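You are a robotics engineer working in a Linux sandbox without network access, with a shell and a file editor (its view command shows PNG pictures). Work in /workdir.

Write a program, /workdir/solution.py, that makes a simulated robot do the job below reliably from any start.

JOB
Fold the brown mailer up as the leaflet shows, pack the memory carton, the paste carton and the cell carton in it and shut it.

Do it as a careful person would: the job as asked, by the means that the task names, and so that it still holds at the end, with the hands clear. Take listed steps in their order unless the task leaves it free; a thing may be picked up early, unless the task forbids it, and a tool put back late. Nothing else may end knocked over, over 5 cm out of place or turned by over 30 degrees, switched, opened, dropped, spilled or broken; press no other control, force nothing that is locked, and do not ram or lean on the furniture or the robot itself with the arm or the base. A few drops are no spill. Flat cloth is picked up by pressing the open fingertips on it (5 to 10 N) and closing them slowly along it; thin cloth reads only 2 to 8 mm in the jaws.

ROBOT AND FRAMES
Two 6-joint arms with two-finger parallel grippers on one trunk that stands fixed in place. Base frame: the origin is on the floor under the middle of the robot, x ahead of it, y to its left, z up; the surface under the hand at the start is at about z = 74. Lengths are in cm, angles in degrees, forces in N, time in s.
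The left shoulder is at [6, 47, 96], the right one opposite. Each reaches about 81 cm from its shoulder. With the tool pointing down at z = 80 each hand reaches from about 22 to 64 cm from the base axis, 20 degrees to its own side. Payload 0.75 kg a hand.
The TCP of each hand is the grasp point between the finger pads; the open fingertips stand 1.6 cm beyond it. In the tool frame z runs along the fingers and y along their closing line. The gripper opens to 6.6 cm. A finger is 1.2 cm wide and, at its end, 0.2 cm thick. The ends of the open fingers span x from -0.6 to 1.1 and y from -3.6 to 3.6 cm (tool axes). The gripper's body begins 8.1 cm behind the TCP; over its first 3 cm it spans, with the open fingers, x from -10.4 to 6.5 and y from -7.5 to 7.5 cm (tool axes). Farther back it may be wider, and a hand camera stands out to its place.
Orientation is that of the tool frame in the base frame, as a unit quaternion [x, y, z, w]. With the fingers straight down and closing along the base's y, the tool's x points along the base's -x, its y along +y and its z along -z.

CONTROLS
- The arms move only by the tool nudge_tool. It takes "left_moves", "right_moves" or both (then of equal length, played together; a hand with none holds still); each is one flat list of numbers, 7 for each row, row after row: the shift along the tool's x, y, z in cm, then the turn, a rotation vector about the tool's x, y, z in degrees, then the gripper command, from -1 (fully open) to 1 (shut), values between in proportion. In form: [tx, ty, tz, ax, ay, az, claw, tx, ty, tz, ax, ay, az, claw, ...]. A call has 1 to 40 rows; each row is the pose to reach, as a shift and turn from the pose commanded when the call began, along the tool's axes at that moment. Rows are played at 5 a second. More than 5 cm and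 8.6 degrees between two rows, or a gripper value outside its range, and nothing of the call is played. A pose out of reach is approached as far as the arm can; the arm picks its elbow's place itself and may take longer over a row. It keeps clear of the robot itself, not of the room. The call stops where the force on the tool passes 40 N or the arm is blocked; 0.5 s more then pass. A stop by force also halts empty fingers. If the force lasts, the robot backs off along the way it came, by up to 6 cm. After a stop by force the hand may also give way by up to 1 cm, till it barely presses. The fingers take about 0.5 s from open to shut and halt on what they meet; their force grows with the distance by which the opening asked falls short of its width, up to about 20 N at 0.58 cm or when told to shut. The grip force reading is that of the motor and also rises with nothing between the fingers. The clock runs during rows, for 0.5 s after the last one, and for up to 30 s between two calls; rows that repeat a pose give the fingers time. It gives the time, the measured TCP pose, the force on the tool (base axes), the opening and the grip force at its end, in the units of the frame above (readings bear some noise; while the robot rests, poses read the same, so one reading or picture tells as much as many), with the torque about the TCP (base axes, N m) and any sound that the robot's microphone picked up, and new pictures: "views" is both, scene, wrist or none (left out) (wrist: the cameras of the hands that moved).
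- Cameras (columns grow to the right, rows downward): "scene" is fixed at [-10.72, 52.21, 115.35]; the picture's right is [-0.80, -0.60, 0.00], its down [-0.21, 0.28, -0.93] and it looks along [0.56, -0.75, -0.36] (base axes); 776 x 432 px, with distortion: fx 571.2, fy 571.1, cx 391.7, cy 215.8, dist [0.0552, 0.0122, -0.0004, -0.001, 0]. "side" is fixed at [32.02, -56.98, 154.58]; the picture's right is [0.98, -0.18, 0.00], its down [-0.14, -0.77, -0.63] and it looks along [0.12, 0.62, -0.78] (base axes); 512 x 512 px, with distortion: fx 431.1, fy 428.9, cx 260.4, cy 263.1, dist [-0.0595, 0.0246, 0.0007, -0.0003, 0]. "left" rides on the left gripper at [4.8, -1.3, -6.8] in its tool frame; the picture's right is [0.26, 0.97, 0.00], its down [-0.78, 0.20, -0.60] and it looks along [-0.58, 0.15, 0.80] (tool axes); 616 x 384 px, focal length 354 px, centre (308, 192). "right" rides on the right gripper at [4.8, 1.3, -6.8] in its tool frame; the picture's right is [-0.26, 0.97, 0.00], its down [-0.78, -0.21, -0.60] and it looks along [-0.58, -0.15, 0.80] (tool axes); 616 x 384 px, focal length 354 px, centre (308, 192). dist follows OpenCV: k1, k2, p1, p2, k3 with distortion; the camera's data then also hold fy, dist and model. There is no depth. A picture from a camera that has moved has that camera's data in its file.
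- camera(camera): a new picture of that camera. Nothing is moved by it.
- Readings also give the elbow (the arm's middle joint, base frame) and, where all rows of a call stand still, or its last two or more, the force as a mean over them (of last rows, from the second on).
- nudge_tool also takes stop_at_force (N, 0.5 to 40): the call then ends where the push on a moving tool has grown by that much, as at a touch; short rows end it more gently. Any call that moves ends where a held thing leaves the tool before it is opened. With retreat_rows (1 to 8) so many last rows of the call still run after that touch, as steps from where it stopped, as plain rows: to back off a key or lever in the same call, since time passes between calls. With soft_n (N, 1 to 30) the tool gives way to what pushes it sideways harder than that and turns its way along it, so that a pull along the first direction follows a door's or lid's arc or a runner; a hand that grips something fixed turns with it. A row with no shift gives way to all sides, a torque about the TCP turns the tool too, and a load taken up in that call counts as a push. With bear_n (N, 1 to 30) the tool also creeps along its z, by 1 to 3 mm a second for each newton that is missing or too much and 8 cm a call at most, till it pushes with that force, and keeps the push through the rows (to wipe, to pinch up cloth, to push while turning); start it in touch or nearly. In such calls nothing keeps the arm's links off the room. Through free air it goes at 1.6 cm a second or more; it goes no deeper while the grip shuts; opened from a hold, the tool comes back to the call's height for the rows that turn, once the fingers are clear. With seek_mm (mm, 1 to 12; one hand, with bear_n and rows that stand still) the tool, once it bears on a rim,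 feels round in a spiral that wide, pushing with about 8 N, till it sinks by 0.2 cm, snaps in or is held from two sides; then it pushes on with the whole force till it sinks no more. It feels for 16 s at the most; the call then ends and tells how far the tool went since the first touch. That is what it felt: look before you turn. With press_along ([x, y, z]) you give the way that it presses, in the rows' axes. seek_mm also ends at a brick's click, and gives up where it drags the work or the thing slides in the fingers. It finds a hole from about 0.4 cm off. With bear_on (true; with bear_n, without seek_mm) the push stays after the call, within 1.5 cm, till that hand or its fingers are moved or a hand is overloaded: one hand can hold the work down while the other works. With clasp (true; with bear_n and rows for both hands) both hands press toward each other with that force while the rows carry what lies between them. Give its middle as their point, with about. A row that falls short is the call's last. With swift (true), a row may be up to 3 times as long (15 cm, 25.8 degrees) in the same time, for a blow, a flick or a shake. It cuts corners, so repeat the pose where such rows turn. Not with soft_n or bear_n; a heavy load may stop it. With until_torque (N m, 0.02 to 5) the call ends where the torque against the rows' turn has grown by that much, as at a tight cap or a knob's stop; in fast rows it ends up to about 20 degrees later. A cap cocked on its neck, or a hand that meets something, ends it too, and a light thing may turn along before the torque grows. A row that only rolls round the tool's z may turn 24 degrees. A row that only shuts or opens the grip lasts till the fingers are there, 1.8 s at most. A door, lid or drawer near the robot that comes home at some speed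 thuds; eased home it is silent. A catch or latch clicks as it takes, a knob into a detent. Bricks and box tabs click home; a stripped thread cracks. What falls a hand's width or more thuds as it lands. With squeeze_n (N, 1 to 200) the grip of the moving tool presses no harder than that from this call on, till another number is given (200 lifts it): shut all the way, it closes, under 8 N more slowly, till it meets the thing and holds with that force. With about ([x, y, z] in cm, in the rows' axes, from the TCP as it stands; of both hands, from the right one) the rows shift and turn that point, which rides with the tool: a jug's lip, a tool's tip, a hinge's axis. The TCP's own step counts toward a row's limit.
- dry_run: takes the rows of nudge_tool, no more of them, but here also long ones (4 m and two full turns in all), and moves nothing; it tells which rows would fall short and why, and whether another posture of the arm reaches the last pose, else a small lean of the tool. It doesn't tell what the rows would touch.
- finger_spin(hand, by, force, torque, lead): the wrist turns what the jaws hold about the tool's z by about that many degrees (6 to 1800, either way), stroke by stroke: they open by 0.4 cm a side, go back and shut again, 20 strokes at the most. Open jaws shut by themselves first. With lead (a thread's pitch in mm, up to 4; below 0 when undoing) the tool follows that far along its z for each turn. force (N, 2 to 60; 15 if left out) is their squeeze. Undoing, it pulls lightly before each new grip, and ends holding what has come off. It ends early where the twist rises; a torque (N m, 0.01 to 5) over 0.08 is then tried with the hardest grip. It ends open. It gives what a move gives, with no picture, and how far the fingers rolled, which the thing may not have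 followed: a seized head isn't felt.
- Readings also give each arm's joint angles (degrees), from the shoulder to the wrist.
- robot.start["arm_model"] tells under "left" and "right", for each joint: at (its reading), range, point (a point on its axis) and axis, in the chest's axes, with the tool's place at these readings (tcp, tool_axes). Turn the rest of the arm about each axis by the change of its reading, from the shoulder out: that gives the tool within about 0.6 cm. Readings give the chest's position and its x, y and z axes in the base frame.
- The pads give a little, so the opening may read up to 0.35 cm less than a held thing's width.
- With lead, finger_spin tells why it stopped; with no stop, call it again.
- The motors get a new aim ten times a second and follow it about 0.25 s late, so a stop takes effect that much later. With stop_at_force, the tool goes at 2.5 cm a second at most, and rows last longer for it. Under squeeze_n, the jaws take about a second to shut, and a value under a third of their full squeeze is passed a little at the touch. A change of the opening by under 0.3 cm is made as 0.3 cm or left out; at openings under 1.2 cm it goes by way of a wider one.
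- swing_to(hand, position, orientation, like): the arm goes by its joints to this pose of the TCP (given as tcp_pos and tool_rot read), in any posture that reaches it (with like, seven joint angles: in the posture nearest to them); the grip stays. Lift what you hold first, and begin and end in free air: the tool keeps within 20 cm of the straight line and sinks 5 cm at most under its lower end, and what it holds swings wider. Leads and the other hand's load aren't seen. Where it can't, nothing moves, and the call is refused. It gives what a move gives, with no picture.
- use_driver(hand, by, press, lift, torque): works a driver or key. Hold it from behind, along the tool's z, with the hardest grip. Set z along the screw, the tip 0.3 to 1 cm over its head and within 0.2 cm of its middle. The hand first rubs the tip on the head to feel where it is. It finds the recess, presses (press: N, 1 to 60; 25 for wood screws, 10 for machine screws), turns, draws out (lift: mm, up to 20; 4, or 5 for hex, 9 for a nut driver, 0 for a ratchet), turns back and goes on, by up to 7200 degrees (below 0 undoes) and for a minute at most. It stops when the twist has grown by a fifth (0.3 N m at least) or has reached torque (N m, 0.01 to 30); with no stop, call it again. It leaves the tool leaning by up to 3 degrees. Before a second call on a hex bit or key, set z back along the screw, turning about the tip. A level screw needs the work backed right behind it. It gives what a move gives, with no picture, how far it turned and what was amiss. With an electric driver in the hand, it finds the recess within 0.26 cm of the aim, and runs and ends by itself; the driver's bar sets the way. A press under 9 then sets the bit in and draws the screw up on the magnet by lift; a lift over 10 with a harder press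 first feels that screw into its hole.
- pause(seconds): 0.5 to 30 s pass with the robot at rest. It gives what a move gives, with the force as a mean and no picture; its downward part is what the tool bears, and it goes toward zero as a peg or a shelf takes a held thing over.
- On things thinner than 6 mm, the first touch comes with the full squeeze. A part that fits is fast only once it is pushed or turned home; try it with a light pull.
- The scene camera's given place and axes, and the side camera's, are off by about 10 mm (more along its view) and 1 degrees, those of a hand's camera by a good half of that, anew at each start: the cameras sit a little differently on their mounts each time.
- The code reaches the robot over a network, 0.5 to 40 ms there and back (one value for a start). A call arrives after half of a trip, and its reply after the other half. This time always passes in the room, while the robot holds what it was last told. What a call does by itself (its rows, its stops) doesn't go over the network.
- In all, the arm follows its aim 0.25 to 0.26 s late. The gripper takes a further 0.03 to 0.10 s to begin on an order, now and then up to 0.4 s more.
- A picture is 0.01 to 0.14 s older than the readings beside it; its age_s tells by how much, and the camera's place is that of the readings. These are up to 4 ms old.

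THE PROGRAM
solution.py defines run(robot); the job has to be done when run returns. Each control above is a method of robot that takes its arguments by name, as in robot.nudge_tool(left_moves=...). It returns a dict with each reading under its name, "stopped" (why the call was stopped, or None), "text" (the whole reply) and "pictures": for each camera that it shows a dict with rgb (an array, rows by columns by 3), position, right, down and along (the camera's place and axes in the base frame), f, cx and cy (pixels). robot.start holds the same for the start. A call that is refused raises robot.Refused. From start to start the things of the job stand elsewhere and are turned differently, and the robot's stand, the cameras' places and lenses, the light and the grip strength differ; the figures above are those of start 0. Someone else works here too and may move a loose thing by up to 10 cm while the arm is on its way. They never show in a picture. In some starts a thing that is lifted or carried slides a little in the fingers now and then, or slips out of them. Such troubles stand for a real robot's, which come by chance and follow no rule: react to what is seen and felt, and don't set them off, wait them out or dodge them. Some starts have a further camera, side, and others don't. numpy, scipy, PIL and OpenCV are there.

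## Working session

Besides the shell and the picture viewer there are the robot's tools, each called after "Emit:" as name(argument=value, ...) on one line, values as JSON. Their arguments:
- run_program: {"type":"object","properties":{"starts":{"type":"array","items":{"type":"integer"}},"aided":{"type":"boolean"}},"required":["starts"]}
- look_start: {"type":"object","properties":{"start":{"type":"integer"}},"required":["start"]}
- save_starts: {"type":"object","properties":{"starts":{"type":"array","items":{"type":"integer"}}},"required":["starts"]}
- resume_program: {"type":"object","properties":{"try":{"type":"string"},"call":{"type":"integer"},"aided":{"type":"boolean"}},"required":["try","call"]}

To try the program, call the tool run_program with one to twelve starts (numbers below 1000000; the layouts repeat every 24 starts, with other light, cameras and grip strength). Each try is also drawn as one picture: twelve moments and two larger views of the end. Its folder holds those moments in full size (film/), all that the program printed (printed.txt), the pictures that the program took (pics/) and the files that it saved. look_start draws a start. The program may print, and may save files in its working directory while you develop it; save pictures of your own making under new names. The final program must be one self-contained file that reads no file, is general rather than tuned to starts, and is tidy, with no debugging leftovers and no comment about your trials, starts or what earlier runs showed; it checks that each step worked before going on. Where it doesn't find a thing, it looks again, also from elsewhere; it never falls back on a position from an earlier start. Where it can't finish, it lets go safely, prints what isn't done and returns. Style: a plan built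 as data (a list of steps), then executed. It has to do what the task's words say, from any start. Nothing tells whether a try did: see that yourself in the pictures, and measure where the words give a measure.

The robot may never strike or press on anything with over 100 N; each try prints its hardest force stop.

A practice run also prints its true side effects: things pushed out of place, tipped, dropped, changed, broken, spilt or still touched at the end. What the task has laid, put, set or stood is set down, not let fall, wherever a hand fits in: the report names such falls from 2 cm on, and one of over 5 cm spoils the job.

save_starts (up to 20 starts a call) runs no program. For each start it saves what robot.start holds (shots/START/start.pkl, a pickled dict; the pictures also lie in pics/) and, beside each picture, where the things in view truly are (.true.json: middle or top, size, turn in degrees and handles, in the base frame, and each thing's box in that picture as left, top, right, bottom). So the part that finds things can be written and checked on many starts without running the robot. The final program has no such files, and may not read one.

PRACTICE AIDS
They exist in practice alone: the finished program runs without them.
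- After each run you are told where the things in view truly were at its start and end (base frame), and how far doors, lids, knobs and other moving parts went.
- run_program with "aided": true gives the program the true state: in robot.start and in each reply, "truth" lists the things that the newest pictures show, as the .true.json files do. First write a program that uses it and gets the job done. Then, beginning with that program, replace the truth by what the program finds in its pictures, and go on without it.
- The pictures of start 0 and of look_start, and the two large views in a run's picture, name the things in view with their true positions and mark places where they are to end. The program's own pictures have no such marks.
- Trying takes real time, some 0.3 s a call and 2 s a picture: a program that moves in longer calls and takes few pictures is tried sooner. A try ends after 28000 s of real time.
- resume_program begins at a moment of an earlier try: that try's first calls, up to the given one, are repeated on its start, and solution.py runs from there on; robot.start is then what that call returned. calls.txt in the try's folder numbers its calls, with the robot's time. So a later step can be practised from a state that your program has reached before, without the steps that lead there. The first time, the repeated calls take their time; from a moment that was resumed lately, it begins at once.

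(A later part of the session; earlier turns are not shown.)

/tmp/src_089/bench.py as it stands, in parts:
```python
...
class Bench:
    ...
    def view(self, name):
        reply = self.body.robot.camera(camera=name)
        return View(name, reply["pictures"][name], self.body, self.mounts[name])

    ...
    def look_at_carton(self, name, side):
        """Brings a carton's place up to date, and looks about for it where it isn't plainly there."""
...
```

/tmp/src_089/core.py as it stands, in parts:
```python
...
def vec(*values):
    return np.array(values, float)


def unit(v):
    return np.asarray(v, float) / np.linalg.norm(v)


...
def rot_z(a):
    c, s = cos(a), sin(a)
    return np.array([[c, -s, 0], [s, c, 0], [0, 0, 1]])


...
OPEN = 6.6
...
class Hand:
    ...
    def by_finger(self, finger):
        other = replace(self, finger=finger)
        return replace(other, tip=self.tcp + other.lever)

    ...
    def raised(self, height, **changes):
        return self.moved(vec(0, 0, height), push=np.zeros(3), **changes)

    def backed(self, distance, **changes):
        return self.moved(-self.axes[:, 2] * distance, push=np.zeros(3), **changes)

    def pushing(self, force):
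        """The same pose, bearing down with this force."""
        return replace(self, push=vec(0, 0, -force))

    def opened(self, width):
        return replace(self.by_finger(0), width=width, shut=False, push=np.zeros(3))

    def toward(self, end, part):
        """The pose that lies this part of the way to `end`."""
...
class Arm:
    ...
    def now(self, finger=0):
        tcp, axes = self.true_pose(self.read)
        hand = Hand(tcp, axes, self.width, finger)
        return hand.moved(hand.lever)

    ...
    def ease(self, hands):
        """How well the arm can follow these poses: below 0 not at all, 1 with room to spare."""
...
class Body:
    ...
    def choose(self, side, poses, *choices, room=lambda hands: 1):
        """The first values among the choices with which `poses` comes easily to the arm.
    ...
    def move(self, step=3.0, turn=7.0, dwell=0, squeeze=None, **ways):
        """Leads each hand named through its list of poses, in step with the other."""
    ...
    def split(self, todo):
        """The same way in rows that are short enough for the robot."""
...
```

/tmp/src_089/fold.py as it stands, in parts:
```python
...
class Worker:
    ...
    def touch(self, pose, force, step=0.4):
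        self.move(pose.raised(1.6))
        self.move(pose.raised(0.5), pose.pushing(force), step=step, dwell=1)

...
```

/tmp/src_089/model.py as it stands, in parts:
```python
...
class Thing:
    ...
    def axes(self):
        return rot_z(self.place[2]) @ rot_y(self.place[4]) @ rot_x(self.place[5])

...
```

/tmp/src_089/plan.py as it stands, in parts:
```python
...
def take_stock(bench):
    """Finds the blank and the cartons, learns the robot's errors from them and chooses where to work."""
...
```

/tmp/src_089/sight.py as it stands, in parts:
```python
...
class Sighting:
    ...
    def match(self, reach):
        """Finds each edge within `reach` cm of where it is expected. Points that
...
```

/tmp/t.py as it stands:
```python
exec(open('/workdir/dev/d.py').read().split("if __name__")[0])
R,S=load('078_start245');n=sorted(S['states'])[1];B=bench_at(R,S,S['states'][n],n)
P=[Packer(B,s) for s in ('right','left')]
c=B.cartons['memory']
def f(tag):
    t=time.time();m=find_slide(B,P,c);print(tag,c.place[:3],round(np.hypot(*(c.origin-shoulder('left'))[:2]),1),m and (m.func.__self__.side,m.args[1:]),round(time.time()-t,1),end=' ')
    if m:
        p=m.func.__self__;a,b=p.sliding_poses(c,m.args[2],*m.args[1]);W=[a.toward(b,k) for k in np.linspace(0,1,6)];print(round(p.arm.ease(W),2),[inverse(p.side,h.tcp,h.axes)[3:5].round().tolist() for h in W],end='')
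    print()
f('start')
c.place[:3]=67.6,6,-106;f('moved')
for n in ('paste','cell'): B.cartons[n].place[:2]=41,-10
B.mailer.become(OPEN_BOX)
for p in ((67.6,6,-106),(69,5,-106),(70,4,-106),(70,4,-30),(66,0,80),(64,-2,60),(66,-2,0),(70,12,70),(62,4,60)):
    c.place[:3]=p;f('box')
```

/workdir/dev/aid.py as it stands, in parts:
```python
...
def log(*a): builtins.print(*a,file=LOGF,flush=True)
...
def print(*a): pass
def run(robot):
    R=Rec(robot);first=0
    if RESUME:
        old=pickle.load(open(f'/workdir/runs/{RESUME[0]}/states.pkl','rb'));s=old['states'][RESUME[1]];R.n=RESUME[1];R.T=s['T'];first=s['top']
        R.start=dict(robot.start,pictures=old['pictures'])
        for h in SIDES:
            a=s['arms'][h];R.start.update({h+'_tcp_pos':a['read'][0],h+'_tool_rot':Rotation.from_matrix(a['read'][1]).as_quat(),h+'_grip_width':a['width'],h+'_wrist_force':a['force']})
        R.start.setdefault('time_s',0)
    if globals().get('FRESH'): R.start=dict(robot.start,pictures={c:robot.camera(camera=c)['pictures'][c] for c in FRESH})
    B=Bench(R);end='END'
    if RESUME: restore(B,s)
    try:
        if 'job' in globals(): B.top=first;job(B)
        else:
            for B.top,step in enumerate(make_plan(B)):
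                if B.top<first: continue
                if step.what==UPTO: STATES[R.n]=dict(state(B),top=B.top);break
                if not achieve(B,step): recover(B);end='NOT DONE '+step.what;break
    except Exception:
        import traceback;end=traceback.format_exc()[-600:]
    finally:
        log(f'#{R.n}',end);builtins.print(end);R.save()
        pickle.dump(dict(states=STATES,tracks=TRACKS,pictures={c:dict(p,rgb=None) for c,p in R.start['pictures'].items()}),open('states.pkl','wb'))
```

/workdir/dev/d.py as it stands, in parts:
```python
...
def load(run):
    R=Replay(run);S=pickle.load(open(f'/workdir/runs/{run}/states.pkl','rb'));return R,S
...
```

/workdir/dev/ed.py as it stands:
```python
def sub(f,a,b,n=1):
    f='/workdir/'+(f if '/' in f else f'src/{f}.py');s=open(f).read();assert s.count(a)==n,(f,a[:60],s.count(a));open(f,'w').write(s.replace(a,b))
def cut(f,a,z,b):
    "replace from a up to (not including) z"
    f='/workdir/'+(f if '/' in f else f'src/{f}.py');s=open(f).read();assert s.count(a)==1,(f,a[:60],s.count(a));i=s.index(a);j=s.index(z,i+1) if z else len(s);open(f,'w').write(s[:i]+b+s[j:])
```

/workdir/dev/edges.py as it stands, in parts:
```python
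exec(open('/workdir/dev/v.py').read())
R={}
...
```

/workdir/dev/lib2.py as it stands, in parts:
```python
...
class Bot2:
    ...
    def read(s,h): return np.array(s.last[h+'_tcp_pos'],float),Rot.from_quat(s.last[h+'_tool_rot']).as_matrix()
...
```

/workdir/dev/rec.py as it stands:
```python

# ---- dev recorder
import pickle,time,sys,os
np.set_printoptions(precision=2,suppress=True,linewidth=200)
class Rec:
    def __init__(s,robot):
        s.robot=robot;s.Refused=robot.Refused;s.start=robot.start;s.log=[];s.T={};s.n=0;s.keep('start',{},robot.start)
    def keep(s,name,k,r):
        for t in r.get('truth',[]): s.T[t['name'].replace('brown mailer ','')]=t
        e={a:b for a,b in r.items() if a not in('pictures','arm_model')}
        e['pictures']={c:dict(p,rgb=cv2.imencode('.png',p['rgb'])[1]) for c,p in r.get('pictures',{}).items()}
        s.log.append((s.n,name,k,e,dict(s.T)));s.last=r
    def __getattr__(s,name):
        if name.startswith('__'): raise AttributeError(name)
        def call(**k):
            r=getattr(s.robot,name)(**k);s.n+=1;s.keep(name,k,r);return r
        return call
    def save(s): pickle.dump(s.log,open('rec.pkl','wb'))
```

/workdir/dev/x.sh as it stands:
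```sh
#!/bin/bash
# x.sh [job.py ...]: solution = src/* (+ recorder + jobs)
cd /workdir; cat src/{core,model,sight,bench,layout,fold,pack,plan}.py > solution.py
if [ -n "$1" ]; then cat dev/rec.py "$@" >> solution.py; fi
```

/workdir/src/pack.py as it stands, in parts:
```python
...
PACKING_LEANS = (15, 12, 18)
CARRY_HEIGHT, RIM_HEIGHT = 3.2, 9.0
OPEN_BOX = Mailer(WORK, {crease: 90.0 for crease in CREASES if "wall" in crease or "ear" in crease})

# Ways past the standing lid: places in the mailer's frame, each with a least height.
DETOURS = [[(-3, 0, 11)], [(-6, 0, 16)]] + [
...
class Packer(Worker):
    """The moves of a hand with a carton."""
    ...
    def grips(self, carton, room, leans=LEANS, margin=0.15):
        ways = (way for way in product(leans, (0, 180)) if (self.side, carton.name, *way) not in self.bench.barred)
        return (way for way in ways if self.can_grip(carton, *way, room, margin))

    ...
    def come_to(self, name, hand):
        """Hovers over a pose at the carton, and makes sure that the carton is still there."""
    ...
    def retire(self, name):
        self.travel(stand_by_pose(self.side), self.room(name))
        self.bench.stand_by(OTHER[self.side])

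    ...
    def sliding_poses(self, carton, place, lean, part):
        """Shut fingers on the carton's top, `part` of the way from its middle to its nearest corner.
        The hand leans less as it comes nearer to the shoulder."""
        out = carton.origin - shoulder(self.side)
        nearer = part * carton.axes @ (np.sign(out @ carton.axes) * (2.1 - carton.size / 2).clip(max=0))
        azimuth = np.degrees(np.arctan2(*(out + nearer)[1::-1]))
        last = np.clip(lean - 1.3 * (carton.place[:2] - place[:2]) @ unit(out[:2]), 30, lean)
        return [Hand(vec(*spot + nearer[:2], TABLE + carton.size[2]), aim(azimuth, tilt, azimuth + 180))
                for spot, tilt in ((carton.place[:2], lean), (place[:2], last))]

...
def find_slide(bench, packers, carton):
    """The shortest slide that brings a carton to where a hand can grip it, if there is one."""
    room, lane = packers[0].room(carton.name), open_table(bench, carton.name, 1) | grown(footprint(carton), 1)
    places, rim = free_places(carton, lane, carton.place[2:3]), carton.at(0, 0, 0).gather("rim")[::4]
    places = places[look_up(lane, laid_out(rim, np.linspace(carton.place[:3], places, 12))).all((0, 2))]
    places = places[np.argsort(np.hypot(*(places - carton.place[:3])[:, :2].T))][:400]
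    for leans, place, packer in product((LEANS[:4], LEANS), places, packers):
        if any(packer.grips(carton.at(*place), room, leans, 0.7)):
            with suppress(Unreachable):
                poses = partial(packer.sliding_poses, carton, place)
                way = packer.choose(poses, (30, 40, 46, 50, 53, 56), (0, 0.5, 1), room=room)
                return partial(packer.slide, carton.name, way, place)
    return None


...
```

Emit:
resume_program(try="089_start317", call=40, aided=true)

```text
start 317: the program ran to its end; ended at 171 s after 67 calls; force stops 0; side effects: none; picture: runs/093_start317/film.png
truly, at the start (base frame, cm): brown mailer middle [40.8, -9.3, 74.1], turned -173.0 degrees; memory carton middle [60.7, 5.8, 74.8], turned -107.0 degrees; brown mailer inside top [40.8, -9.7, 74.3], turned -173.0 degrees; paste carton middle [38.6, 7.6, 74.9], turned -23.0 degrees; cell carton middle [47.5, 10.9, 74.8], turned -94.0 degrees; brown mailer right back ear middle [31.1, -18.7, 74.1], turned to 0.0 degrees (shut 90.0, open 0.0); brown mailer front wall middle [39.8, -1.1, 74.1], turned to 0.0 degrees (shut 90.0, open 0.0); brown mailer right front ear middle [29.1, -2.5, 74.1], turned to -0.0 degrees (shut 90.0, open 0.0); brown mailer right outer wall middle [28.9, -10.8, 74.1], turned to -0.0 degrees (shut 90.0, open 0.0); brown mailer right wall top middle [25.4, -11.2, 74.1], turned to -0.0 degrees (shut 90.0, open 0.0); brown mailer right lid wing middle [32.8, -26.8, 74.1], turned to 0.0 degrees (shut 90.0, open 0.0); brown mailer back wall middle [41.8, -17.5, 74.1], turned to -0.0 degrees (shut 90.0, open 0.0); brown mailer right inner wall middle [22.0, -11.6, 74.1], turned to -0.0 degrees (shut 90.0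, open 0.0); brown mailer lid middle [42.8, -25.6, 74.1], turned to -0.0 degrees (shut 90.0, open 0.0); brown mailer left front ear middle [50.4, 0.1, 74.1], turned to -0.0 degrees (shut 90.0, open 0.0); brown mailer tuck flap middle [43.7, -33.3, 74.1], turned to -0.0 degrees (shut 90.0, open 0.0)
truly, at the end (base frame, cm): brown mailer middle [40.8, -9.3, 74.1], turned -173.0 degrees; memory carton middle [68.3, 6.1, 74.8], turned -106.0 degrees; brown mailer inside top [40.8, -9.7, 74.3], turned -173.0 degrees; paste carton middle [38.6, 7.6, 74.9], turned -23.0 degrees; cell carton middle [47.5, 10.9, 74.8], turned -94.0 degrees; brown mailer left front ear middle [50.4, 0.1, 74.1], turned to -0.0 degrees (shut 90.0, open 0.0); brown mailer left inner wall middle [59.5, -7.0, 74.1], turned to -0.0 degrees (shut 90.0, open 0.0); brown mailer left wall top middle [56.1, -7.4, 74.1], turned to -0.0 degrees (shut 90.0, open 0.0); brown mailer left outer wall middle [52.7, -7.8, 74.1], turned to -0.0 degrees (shut 90.0, open 0.0); brown mailer tuck flap middle [43.7, -33.3, 74.1], turned to -0.0 degrees (shut 90.0, open 0.0); brown mailer front wall middle [39.8, -1.1, 74.1], turned to 0.0 degrees (shut 90.0, open 0.0); brown mailer right lid wing middle [32.8, -26.8, 74.1], turned to 0.0 degrees (shut 90.0, open 0.0); brown mailer lid middle [42.8, -25.6, 74.1], turned to -0.0 degrees (shut 90.0, open 0.0); brown mailer left back ear middle [52.4, -16.1, 74.1], turned to 0.0 degrees (shut 90.0, open 0.0); leaflet middle [85.9, -13.1, 87.3], turned -111.0 degrees; brown mailer left lid wing middle [52.7, -24.4, 74.1], turned to 0.0 degrees (shut 90.0, open 0.0)
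truly, parts that move: brown mailer right back ear turns from 90 (shut) to 0 (open) degrees: 0 at the start, 0 to 0 on the way, 0 at the end; brown mailer front wall turns from 90 (shut) to 0 (open) degrees: 0 at the start, 0 to 0 on the way, 0 at the end; brown mailer right front ear turns from 90 (shut) to 0 (open) degrees: -0 at the start, -0 to -0 on the way, -0 at the end; brown mailer right outer wall turns from 90 (shut) to 0 (open) degrees: -0 at the start, -0 to -0 on the way, -0 at the end; brown mailer right wall top turns from 90 (shut) to 0 (open) degrees: -0 at the start, -0 to -0 on the way, -0 at the end; brown mailer right lid wing turns from 90 (shut) to 0 (open) degrees: 0 at the start, 0 to 0 on the way, 0 at the end; brown mailer back wall turns from 90 (shut) to 0 (open) degrees: -0 at the start, -0 to -0 on the way, -0 at the end; brown mailer right inner wall turns from 90 (shut) to 0 (open) degrees: -0 at the start, -0 to -0 on the way, -0 at the end
END
```

```bash
cd /workdir; tail -n +7 runs/093*/log.txt | cut -c1-200
```

```text
try (52, 1) 90 0.18122568896172453
  #28 memory 0.97 [67.6,6.0,75.1,0.0,0.0,0.0] e[-0.8,0.0,0.0,1.1] tilt0
after 33 tip [67.36  8.35  3.28] F [12. -9. -8.] [68.4, 6.0, 74.8] -106.0 0
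  #36 memory 0.96 [67.6,6.2,73.3,0.0,0.0,0.0] e[-0.8,0.2,0.0,-0.7] tilt0
try (52, 1) 125 0.25270301216238195
  #39 memory 0.96 [67.6,6.1,74.3,0.0,0.0,0.0] e[-0.8,0.1,0.0,0.3] tilt0
after 44 tip [67.48  8.42  3.28] F [14. -9. -8.] [68.3, 6.1, 74.8] -106.0 0
  #47 memory 0.97 [67.5,6.1,74.8,0.0,0.0,0.0] e[-0.8,0.0,0.0,0.8] tilt0
try (52, 1) 45 0.28176523726438063
  #50 memory 0.95 [67.6,6.2,76.2,0.0,0.0,0.0] e[-0.7,0.1,0.0,2.2] tilt0
after 55 tip [67.5   8.55  3.48] F [12. -9. -8.] [68.3, 6.1, 74.8] -106.0 0
  #58 memory 0.94 [67.4,6.3,76.0,0.0,0.0,0.0] e[-0.9,0.2,0.0,2.0] tilt0
try (44, 1) 0 -0.2690019892078676
  #63 memory 0.95 [67.5,6.1,74.6,0.0,0.0,0.0] e[-0.8,0.0,0.0,0.6] tilt0
the left arm can't reach [68.   8.  77.2]
#63 END
```

```bash
cd /workdir; cat > dev/slides.py <<'E'
exec(open('/workdir/dev/v.py').read())
import re
for f in sorted(glob.glob('/workdir/runs/0[6-8]*/log.txt')):
    L=[re.match(r'\s+#(\d+) (\w+) ([\d.]+) \[(.*?)\] e\[(.*?)\]',l) for l in open(f)];L=[m for m in L if m]
    hits=[(a,b) for a,b in zip(L,L[1:]) if int(b[1])-int(a[1])==7 and a[2]==b[2]]
    if not hits: continue
    R=pickle.load(open(f.replace('log.txt','rec.pkl'),'rb'));R={e[0]:e for e in R}
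    for a,b in hits:
        n=int(a[1]);e=R[n+2];h='left' if 'left_moves' in e[2] else 'right'
        ax=Rotation.from_quat(e[3][h+'_tool_rot']).as_matrix();p0=vec(*e[3][h+'_tcp_pos']);p1=vec(*R[n+3][3][h+'_tcp_pos'])
        t=lambda m:(vec(*eval(m[4]))[:2]-vec(*eval(m[5]))[:2])
        print(f.split('/')[-2],n,a[2],h,'lean',round(np.degrees(np.arccos(-ax[2,2]))),'w',e[3][h+'_grip_width'],'hand',(p1-p0).round(1),'carton',(t(b)-t(a)).round(1))
E
OMP_NUM_THREADS=1 timeout 200 python3 dev/slides.py
```

```text
067_start101 26 memory left lean 31 w 0.0 hand [-5.8  7.7  0. ] carton [-5.8  7.8]
067_start101 38 cell left lean 31 w 0.0 hand [-1.4  1.2  0. ] carton [-1.5  1.3]
067_start101 434 memory right lean 19 w 6.57 hand [0.2 0.1 0. ] carton [  0.7 -17.8]
067_start101 462 paste right lean 16 w 4.79 hand [-0.6  0.1 -0. ] carton [ 11.4 -23.7]
067_start101 490 cell right lean 13 w 5.81 hand [ 0. -0. -0.] carton [11.4 28.9]
067_start103 385 memory right lean 15 w 6.58 hand [ 0.  0. -0.] carton [10.7 39.6]
067_start106 26 memory left lean 29 w 0.0 hand [-6.9  2.9  0. ] carton [-6.9  2.9]
067_start106 460 memory right lean 14 w 6.6 hand [ 0.1  0.1 -0. ] carton [  0.9 -18.1]
067_start107 424 memory right lean 13 w 6.6 hand [ 0.1 -0.  -0. ] carton [10.8 32.6]
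067_start109 385 memory right lean 15 w 6.59 hand [ 0.2 -0.   0. ] carton [-28.6  26.2]
067_start109 474 cell right lean 15 w 5.71 hand [0.  0.3 0. ] carton [ -0.3 -11.8]
067_start111 26 memory left lean 40 w 0.0 hand [-4.3  5.4  0. ] carton [-4.4  5.4]
067_start111 442 memory right lean 15 w 6.6 hand [ 0. -0. -0.] carton [-23.9  29.5]
067_start111 470 paste right lean 15 w 4.8 hand [ 0.  0. -0.] carton [ 6.6 34.2]
067_start116 384 memory right lean 17 w 6.6 hand [ 0.1  0.2 -0. ] carton [  0.2 -18.4]
067_start116 431 paste right lean 16 w 4.8 hand [0.1 0.1 0. ] carton [ -0.8 -21.2]
067_start116 478 cell right lean 17 w 5.8 hand [ 0.   0.1 -0. ] carton [ -1.2 -13.5]
067_start96 26 cell left lean 31 w 0.0 hand [-6.8  3.3  0. ] carton [-6.9  3.4]
067_start97 26 paste left lean 29 w 0.0 hand [ 2.  -0.4  0. ] carton [ 1.9 -0.3]
067_start97 38 cell left lean 29 w 0.0 hand [-4.8  2.9  0. ] carton [-4.9  3. ]
067_start99 26 paste left lean 27 w 0.0 hand [-4.   4.5 -0. ] carton [-4.4  9.1]
067_start99 488 paste right lean 16 w 4.75 hand [0.  0.1 0. ] carton [ -0.2 -20.6]
069_start121 26 memory right lean 31 w 0.0 hand [-0.6 -6.6 -0. ] carton [-0.7 -6.7]
069_start121 38 cell left lean 27 w 0.0 hand [-4.6  2.6  0. ] carton [4.3 2.6]
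069_start121 53 cell left lean 29 w 0.0 hand [-9.1 -0.4  0. ] carton [-9.2 -0.2]
069_start121 441 paste right lean 16 w 4.78 hand [ 0. -0.  0.] carton [-0.7 25.5]
069_start121 486 cell right lean 16 w 5.8 hand [ 0.1  0.  -0. ] carton [ -1.2 -12.9]
069_start122 376 memory right lean 15 w 6.61 hand [-0.4  0.4 -0. ] carton [  1.  -19.5]
069_start124 26 cell right lean 40 w 0.0 hand [-4.3 -9.1  0. ] carton [-4.3 -9.2]
069_start126 437 paste left lean 30 w 0.0 hand [-7.9 -0.8  0. ] carton [-8.1 -0.7]
069_start126 485 paste right lean 15 w 4.81 hand [0.1 0.1 0. ] carton [ -0.7 -21.2]
069_start126 545 cell right lean 16 w 5.8 hand [ 0.1  0.1 -0.1] carton [ -2.7 -13.1]
069_start129 389 paste right lean 14 w 4.8 hand [ 0.2 -0.   0. ] carton [-15.4  32.6]
069_start132 412 paste right lean 16 w 4.81 hand [-0.  -0.  -0.1] carton [ -1.7 -21. ]
069_start134 25 memory left lean 30 w 0.0 hand [-2.9  1.9  0. ] carton [-2.9  2. ]
069_start134 408 memory right lean 15 w 6.55 hand [0.  0.2 0. ] carton [  0.7 -18.4]
069_start136 396 memory right lean 16 w 6.6 hand [ 0.   0.1 -0. ] carton [  3.9 -21. ]
069_start136 423 paste right lean 15 w 4.79 hand [-0.1  0.1 -0. ] carton [ 11.3 -28.9]
069_start136 468 cell right lean 15 w 5.81 hand [0.2 0.  0. ] carton [ -0.4 -13.4]
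069_start139 454 memory right lean 17 w 6.57 hand [ 0.   0.  -0.1] carton [  0.8 -19.2]
069_start141 66 cell right lean 30 w 0.0 hand [-6.  -4.5  0. ] carton [-5.9 -4.6]
071_start144 28 cell left lean 31 w 0.0 hand [-6.8  3.5  0. ] carton [-6.4  3.2]
071_start147 27 paste left lean 30 w 0.0 hand [-4.7  4.5 -1.7] carton [-0.8  0.8]
071_start149 28 memory left lean 31 w 0.0 hand [-5.8  7.3  0. ] carton [-5.6  7.3]
071_start149 40 cell left lean 31 w 0.0 hand [-1.3 -0.7  0. ] carton [-1.1 -0.7]
071_start154 27 memory left lean 29 w 0.0 hand [-6.9  2.7  0. ] carton [-6.8  2.6]
071_start159 28 memory left lean 39 w 0.0 hand [-4.2  5.   0. ] carton [ 3.7 -8. ]
071_start159 43 memory right lean 30 w 0.0 hand [-0.1 -4.8  0. ] carton [-0.2 -4.6]
  File "/workdir/dev/slides.py", line 7, in <module>
    R=pickle.load(open(f.replace('log.txt','rec.pkl'),'rb'));R={e[0]:e for e in R}
                  ~~~~^^^^^^^^^^^^^^^^^^^^^^^^^^^^^^^^^^^^^
FileNotFoundError: [Errno 2] No such file or directory: '/workdir/runs/072_start144/rec.pkl'
```

```bash
cd /workdir; cat > /tmp/cfg.py <<'E'
FRESH=("scene","right","left","side")
def job(B):
    take_stock(B);R=B.body.robot
    def show(tag,name):
        B.view('scene');t=R.T[name+' carton'];log(tag,R.n,'tip',(A.now(A.goal.finger).tip-(0,0,74)).round(2),t['centre'],t['yaw'],t['tilt'])
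    def go(P,name,f,d):
      try:
        N=6;log('ease',A.ease(f()))
        P.come_to(name,f()[0].opened(OPEN));start,end=f()
        P.touch(start,N);show('before',name)
        push=2.5*unit(end.tip-start.tip)-(0,0,N)
        P.move(replace(start,push=push),replace(start.toward(end,d/np.linalg.norm(end.tip-start.tip)),push=push),step=1,dwell=1)
        h=A.goal;P.move(h.pushing(N),h.raised(1.5));show('after',name);P.move(h.raised(2.5).opened(OPEN));P.move(A.goal.backed(3).raised(3));B.look_at_carton(name,P.side)
      except Failed as e: log(e)
    P=Packer(B,'left');A=P.arm;c=B.cartons['memory']
    for roll in (20,-20):
        def f():
            o=[]
            for h in P.sliding_poses(c,vec(54.5,15,74),52,1 if roll>0 else 0.99):
                ax=h.axes@rot_z(roll);k=1 if ax[2,1]>0 else -1
                o.append(replace(h,axes=ax,width=4,finger=k))
            return o
        h=f()[0];other=h.by_finger(-h.finger).tip;log('open',roll,h.tip,other)
        if other[1]>h.tip[1]: go(P,'memory',f,1.2)
    P.retire('memory')
    P=Packer(B,'right');A=P.arm;c=B.cartons['cell']
    for lean in (49,46,43):
        log('lean',lean);go(P,'cell',lambda:P.sliding_poses(c,c.place[:3]+(-2,-2.5,0),lean,0),1.0)
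E
dev/x.sh /tmp/cfg.py dev/aid.py
```

```text
(no output)
```

Emit:
resume_program(try="089_start317", call=40, aided=true)

```text
start 317: the program ran to its end; ended at 177 s after 79 calls; force stops 0; side effects: none; picture: runs/094_start317/film.png
truly, at the start (base frame, cm): brown mailer middle [40.8, -9.3, 74.1], turned -173.0 degrees; memory carton middle [60.7, 5.8, 74.8], turned -107.0 degrees; brown mailer inside top [40.8, -9.7, 74.3], turned -173.0 degrees; paste carton middle [38.6, 7.6, 74.9], turned -23.0 degrees; cell carton middle [47.5, 10.9, 74.8], turned -94.0 degrees; brown mailer right back ear middle [31.1, -18.7, 74.1], turned to 0.0 degrees (shut 90.0, open 0.0); brown mailer front wall middle [39.8, -1.1, 74.1], turned to 0.0 degrees (shut 90.0, open 0.0); brown mailer right front ear middle [29.1, -2.5, 74.1], turned to -0.0 degrees (shut 90.0, open 0.0); brown mailer right outer wall middle [28.9, -10.8, 74.1], turned to -0.0 degrees (shut 90.0, open 0.0); brown mailer right wall top middle [25.4, -11.2, 74.1], turned to -0.0 degrees (shut 90.0, open 0.0); brown mailer right lid wing middle [32.8, -26.8, 74.1], turned to 0.0 degrees (shut 90.0, open 0.0); brown mailer back wall middle [41.8, -17.5, 74.1], turned to -0.0 degrees (shut 90.0, open 0.0); brown mailer right inner wall middle [22.0, -11.6, 74.1], turned to -0.0 degrees (shut 90.0, open 0.0); brown mailer lid middle [42.8, -25.6, 74.1], turned to -0.0 degrees (shut 90.0, open 0.0); brown mailer left front ear middle [50.4, 0.1, 74.1], turned to -0.0 degrees (shut 90.0, open 0.0); brown mailer tuck flap middle [43.7, -33.3, 74.1], turned to -0.0 degrees (shut 90.0, open 0.0)
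truly, at the end (base frame, cm): brown mailer middle [40.8, -9.3, 74.1], turned -173.0 degrees; memory carton middle [68.4, 6.0, 74.8], turned -106.0 degrees; brown mailer inside top [40.8, -9.7, 74.3], turned -173.0 degrees; paste carton middle [38.6, 7.6, 74.9], turned -23.0 degrees; cell carton middle [45.9, 9.1, 74.8], turned -94.0 degrees; brown mailer left front ear middle [50.4, 0.1, 74.1], turned to -0.0 degrees (shut 90.0, open 0.0); brown mailer front wall middle [39.8, -1.1, 74.1], turned to 0.0 degrees (shut 90.0, open 0.0); brown mailer left outer wall middle [52.7, -7.8, 74.1], turned to -0.0 degrees (shut 90.0, open 0.0); brown mailer right front ear middle [29.1, -2.5, 74.1], turned to -0.0 degrees (shut 90.0, open 0.0); brown mailer left wall top middle [56.1, -7.4, 74.1], turned to -0.0 degrees (shut 90.0, open 0.0); brown mailer left inner wall middle [59.5, -7.0, 74.1], turned to -0.0 degrees (shut 90.0, open 0.0); brown mailer right outer wall middle [28.9, -10.8, 74.1], turned to -0.0 degrees (shut 90.0, open 0.0); brown mailer left back ear middle [52.4, -16.1, 74.1], turned to 0.0 degrees (shut 90.0, open 0.0); brown mailer back wall middle [41.8, -17.5, 74.1], turned to -0.0 degrees (shut 90.0, open 0.0); brown mailer right wall top middle [25.4, -11.2, 74.1], turned to -0.0 degrees (shut 90.0, open 0.0); brown mailer right back ear middle [31.1, -18.7, 74.1], turned to 0.0 degrees (shut 90.0, open 0.0)
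truly, parts that move: brown mailer right back ear turns from 90 (shut) to 0 (open) degrees: 0 at the start, 0 to 0 on the way, 0 at the end; brown mailer front wall turns from 90 (shut) to 0 (open) degrees: 0 at the start, 0 to 0 on the way, 0 at the end; brown mailer right front ear turns from 90 (shut) to 0 (open) degrees: -0 at the start, -0 to -0 on the way, -0 at the end; brown mailer right outer wall turns from 90 (shut) to 0 (open) degrees: -0 at the start, -0 to -0 on the way, -0 at the end; brown mailer right wall top turns from 90 (shut) to 0 (open) degrees: -0 at the start, -0 to -0 on the way, -0 at the end; brown mailer right lid wing turns from 90 (shut) to 0 (open) degrees: 0 at the start, 0 to 0 on the way, 0 at the end; brown mailer back wall turns from 90 (shut) to 0 (open) degrees: -0 at the start, -0 to -0 on the way, -0 at the end; brown mailer right inner wall turns from 90 (shut) to 0 (open) degrees: -0 at the start, -0 to -0 on the way, -0 at the end
END
```

```bash
cd /workdir; tail -n +7 runs/094*/log.txt | grep -v '^  #' | cut -c1-200
```

```text
open 20 [68.13  7.84 75.6 ] [65.41  5.11 74.52]
open -20 [68.12  7.82 75.6 ] [69.41 11.45 74.52]
ease 0.22609720223519267
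before 31 tip [68.22  8.22  1.86] [68.4, 6.0, 74.8] -106.0 0
after 34 tip [67.25  8.81  3.17] [68.4, 6.0, 74.8] -106.0 0
lean 49
ease 0.0575199812245926
before 45 tip [46.5  10.71  1.89] [47.5, 10.9, 74.8] -94.0 0
after 48 tip [46.04 10.14  3.44] [47.5, 10.9, 74.8] -94.0 0
lean 46
ease 0.44700679265697285
before 57 tip [46.48 10.87  1.9 ] [47.4, 10.9, 74.8] -94.0 0
after 60 tip [46.12 10.32  3.49] [46.7, 9.9, 74.8] -94.0 0
lean 43
ease 0.6637024480948114
before 69 tip [45.81  9.83  1.86] [46.7, 9.9, 74.8] -94.0 0
after 72 tip [45.28  9.21  3.16] [45.9, 9.1, 74.8] -94.0 0
#75 END
```

```bash
cd /workdir
python3 - <<'E'
exec(open('dev/ed.py').read())
sub('pack','(2.1 - carton.size / 2)','(1.5 - carton.size / 2)')
sub('pack','''                poses = partial(packer.sliding_poses, carton, place)
                way = packer.choose(poses, (30, 40, 46, 50, 53, 56), (0, 0.5, 1), room=room)
''','''                way, = packer.choose(lambda way: packer.sliding_poses(carton, place, *way), SLIDING_WAYS,
                                     room=lambda hands: min(room(hands), 0.5))
''')
sub('pack','''CARRY_HEIGHT, RIM_HEIGHT =''','''CARRY_HEIGHT, RIM_HEIGHT =''')
sub('pack','''# Ways past the standing lid''','''# How the hand leans to slide a carton, and how far off its middle it presses. Leaning more, the pads don't touch.
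SLIDING_WAYS = ((30, 0), (40, 0), (45, 0), (45, 0.5), (45, 1))

# Ways past the standing lid''')
E
OMP_NUM_THREADS=1 python3 /tmp/t.py | cut -c1-130; cat > /tmp/cfg.py <<'E'
FRESH=("scene","right","left","side")
def job(B):
    take_stock(B);P=[Packer(B,s) for s in ('right','left')];c=B.cartons['memory']
    for k in range(2):
        m=find_slide(B,P,c);log('slide',m and (m.func.__self__.side,m.args[1:]))
        if not m: break
        m();log(B.body.robot.T['memory carton']['centre'])
        if any(P[1].grips(c,P[1].room('memory'))): break
E
dev/x.sh /tmp/cfg.py dev/aid.py
```

```text
start [59.92  5.66 72.23] 67.9 ('left', ((30, 0), array([54.5 , 13.5 , 72.23]))) 2.3 0.9 [[-0.0, 40.0], [1.0, 35.0], [1.0, 31.0], 
moved [  67.6    6.  -106. ] 74.0 ('left', ((45, 1), array([  53.,   15., -106.]))) 0.7 0.14 [[-0.0, 23.0], [-0.0, 19.0], [-0.0, 1
box [  67.6    6.  -106. ] 74.0 ('left', ((45, 1), array([  53.,   12., -106.]))) 1.8 0.14 [[-0.0, 23.0], [-1.0, 20.0], [-2.0, 18.
box [  69.    5. -106.] 75.7 None 6.9 
box [  70.    4. -106.] 77.1 None 7.4 
box [ 70.   4. -30.] 77.1 None 7.1 
box [66.  0. 80.] 76.2 None 6.9 
box [64. -2. 60.] 75.9 None 7.3 
box [66. -2.  0.] 77.5 None 7.3 
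box [70. 12. 70.] 72.9 ('left', ((45, 1), array([53., 12., 70.]))) 1.0 0.49 [[0.0, 21.0], [-3.0, 19.0], [-7.0, 18.0], [-10.0, 18.0
box [62.  4. 60.] 70.6 ('left', ((40, 0), array([51.5, 12. , 60. ]))) 1.0 0.72 [[-0.0, 27.0], [-0.0, 24.0], [-0.0, 22.0], [-0.0, 2
```

Emit:
resume_program(try="089_start317", call=40, aided=true)

```text
start 317: the program ran to its end; ended at 145 s after 41 calls; force stops 0; side effects: none; picture: runs/095_start317/film.png
truly, at the start (base frame, cm): brown mailer middle [40.8, -9.3, 74.1], turned -173.0 degrees; memory carton middle [60.7, 5.8, 74.8], turned -107.0 degrees; brown mailer inside top [40.8, -9.7, 74.3], turned -173.0 degrees; paste carton middle [38.6, 7.6, 74.9], turned -23.0 degrees; cell carton middle [47.5, 10.9, 74.8], turned -94.0 degrees; brown mailer right back ear middle [31.1, -18.7, 74.1], turned to 0.0 degrees (shut 90.0, open 0.0); brown mailer front wall middle [39.8, -1.1, 74.1], turned to 0.0 degrees (shut 90.0, open 0.0); brown mailer right front ear middle [29.1, -2.5, 74.1], turned to -0.0 degrees (shut 90.0, open 0.0); brown mailer right outer wall middle [28.9, -10.8, 74.1], turned to -0.0 degrees (shut 90.0, open 0.0); brown mailer right wall top middle [25.4, -11.2, 74.1], turned to -0.0 degrees (shut 90.0, open 0.0); brown mailer right lid wing middle [32.8, -26.8, 74.1], turned to 0.0 degrees (shut 90.0, open 0.0); brown mailer back wall middle [41.8, -17.5, 74.1], turned to -0.0 degrees (shut 90.0, open 0.0); brown mailer right inner wall middle [22.0, -11.6, 74.1], turned to -0.0 degrees (shut 90.0, open 0.0); brown mailer lid middle [42.8, -25.6, 74.1], turned to -0.0 degrees (shut 90.0, open 0.0); brown mailer left front ear middle [50.4, 0.1, 74.1], turned to -0.0 degrees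 (shut 90.0, open 0.0); brown mailer tuck flap middle [43.7, -33.3, 74.1], turned to -0.0 degrees (shut 90.0, open 0.0)
truly, at the end (base frame, cm): brown mailer middle [40.8, -9.3, 74.1], turned -173.0 degrees; memory carton middle [55.0, 15.0, 74.8], turned -106.0 degrees; brown mailer inside top [40.8, -9.7, 74.3], turned -173.0 degrees; paste carton middle [38.6, 7.6, 74.9], turned -23.0 degrees; cell carton middle [47.5, 10.9, 74.8], turned -94.0 degrees; brown mailer tuck flap middle [43.7, -33.3, 74.1], turned to -0.0 degrees (shut 90.0, open 0.0); brown mailer right lid wing middle [32.8, -26.8, 74.1], turned to 0.0 degrees (shut 90.0, open 0.0); brown mailer lid middle [42.8, -25.6, 74.1], turned to -0.0 degrees (shut 90.0, open 0.0); brown mailer front wall middle [39.8, -1.1, 74.1], turned to 0.0 degrees (shut 90.0, open 0.0); brown mailer back wall middle [41.8, -17.5, 74.1], turned to -0.0 degrees (shut 90.0, open 0.0); brown mailer right back ear middle [31.1, -18.7, 74.1], turned to 0.0 degrees (shut 90.0, open 0.0); brown mailer left lid wing middle [52.7, -24.4, 74.1], turned to 0.0 degrees (shut 90.0, open 0.0); brown mailer right front ear middle [29.1, -2.5, 74.1], turned to -0.0 degrees (shut 90.0, open 0.0); brown mailer left front ear middle [50.4, 0.1, 74.1], turned to -0.0 degrees (shut 90.0, open 0.0); brown mailer left back ear middle [52.4, -16.1, 74.1], turned to 0.0 degrees (shut 90.0, open 0.0); brown mailer right outer wall middle [28.9, -10.8, 74.1], turned to -0.0 degrees (shut 90.0, open 0.0)
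truly, parts that move: brown mailer right back ear turns from 90 (shut) to 0 (open) degrees: 0 at the start, 0 to 0 on the way, 0 at the end; brown mailer front wall turns from 90 (shut) to 0 (open) degrees: 0 at the start, 0 to 0 on the way, 0 at the end; brown mailer right front ear turns from 90 (shut) to 0 (open) degrees: -0 at the start, -0 to -0 on the way, -0 at the end; brown mailer right outer wall turns from 90 (shut) to 0 (open) degrees: -0 at the start, -0 to -0 on the way, -0 at the end; brown mailer right wall top turns from 90 (shut) to 0 (open) degrees: -0 at the start, -0 to -0 on the way, -0 at the end; brown mailer right lid wing turns from 90 (shut) to 0 (open) degrees: 0 at the start, 0 to 0 on the way, 0 at the end; brown mailer back wall turns from 90 (shut) to 0 (open) degrees: -0 at the start, -0 to -0 on the way, -0 at the end; brown mailer right inner wall turns from 90 (shut) to 0 (open) degrees: -0 at the start, -0 to -0 on the way, -0 at the end
END
```

```bash
cd /workdir; tail -n +7 runs/095*/log.txt | cut -c1-200
```

```text
slide ('left', ((45, 1), array([54.5 , 15.  , 73.97])))
  #28 memory 0.94 [67.6,6.0,74.2,0.0,0.0,0.0] e[-0.8,-0.0,0.0,0.2] tilt0
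  #35 memory 0.93 [54.3,14.9,73.7,0.0,0.0,0.0] e[-0.7,-0.1,0.0,-0.3] tilt0
[55.0, 15.0, 74.8]
#37 END
```

```bash
cd /workdir; sed -i "s/Leaning more, the pads don't touch\./If it leans more, it slips./" src/pack.py; dev/x.sh; python3 /tmp/u.py; grep -n "SLIDING_WAYS" -B1 solution.py; grep -n -i "open(\|pickle\|truth\|log(" solution.py | head; python3 -c "import solution"; cp solution.py /tmp/solution_096.py; rm -rf /tmp/src_096; cp -r src /tmp/src_096
```

```text
unused def __getitem__
unused def __call__
2296
1803-# How the hand leans to slide a carton, and how far off its middle it presses. If it leans more, it slips.
1804:SLIDING_WAYS = ((30, 0), (40, 0), (45, 0), (45, 0.5), (45, 1))
--
2063-            with suppress(Unreachable):
2064:                way, = packer.choose(lambda way: packer.sliding_poses(carton, place, *way), SLIDING_WAYS,
632:# How much a pixel is like a thing, from log(red / green) and log(green / blue):
702:        red, green, blue = np.log(self.pixels.astype(np.float32) + 10).transpose(2, 0, 1)
```

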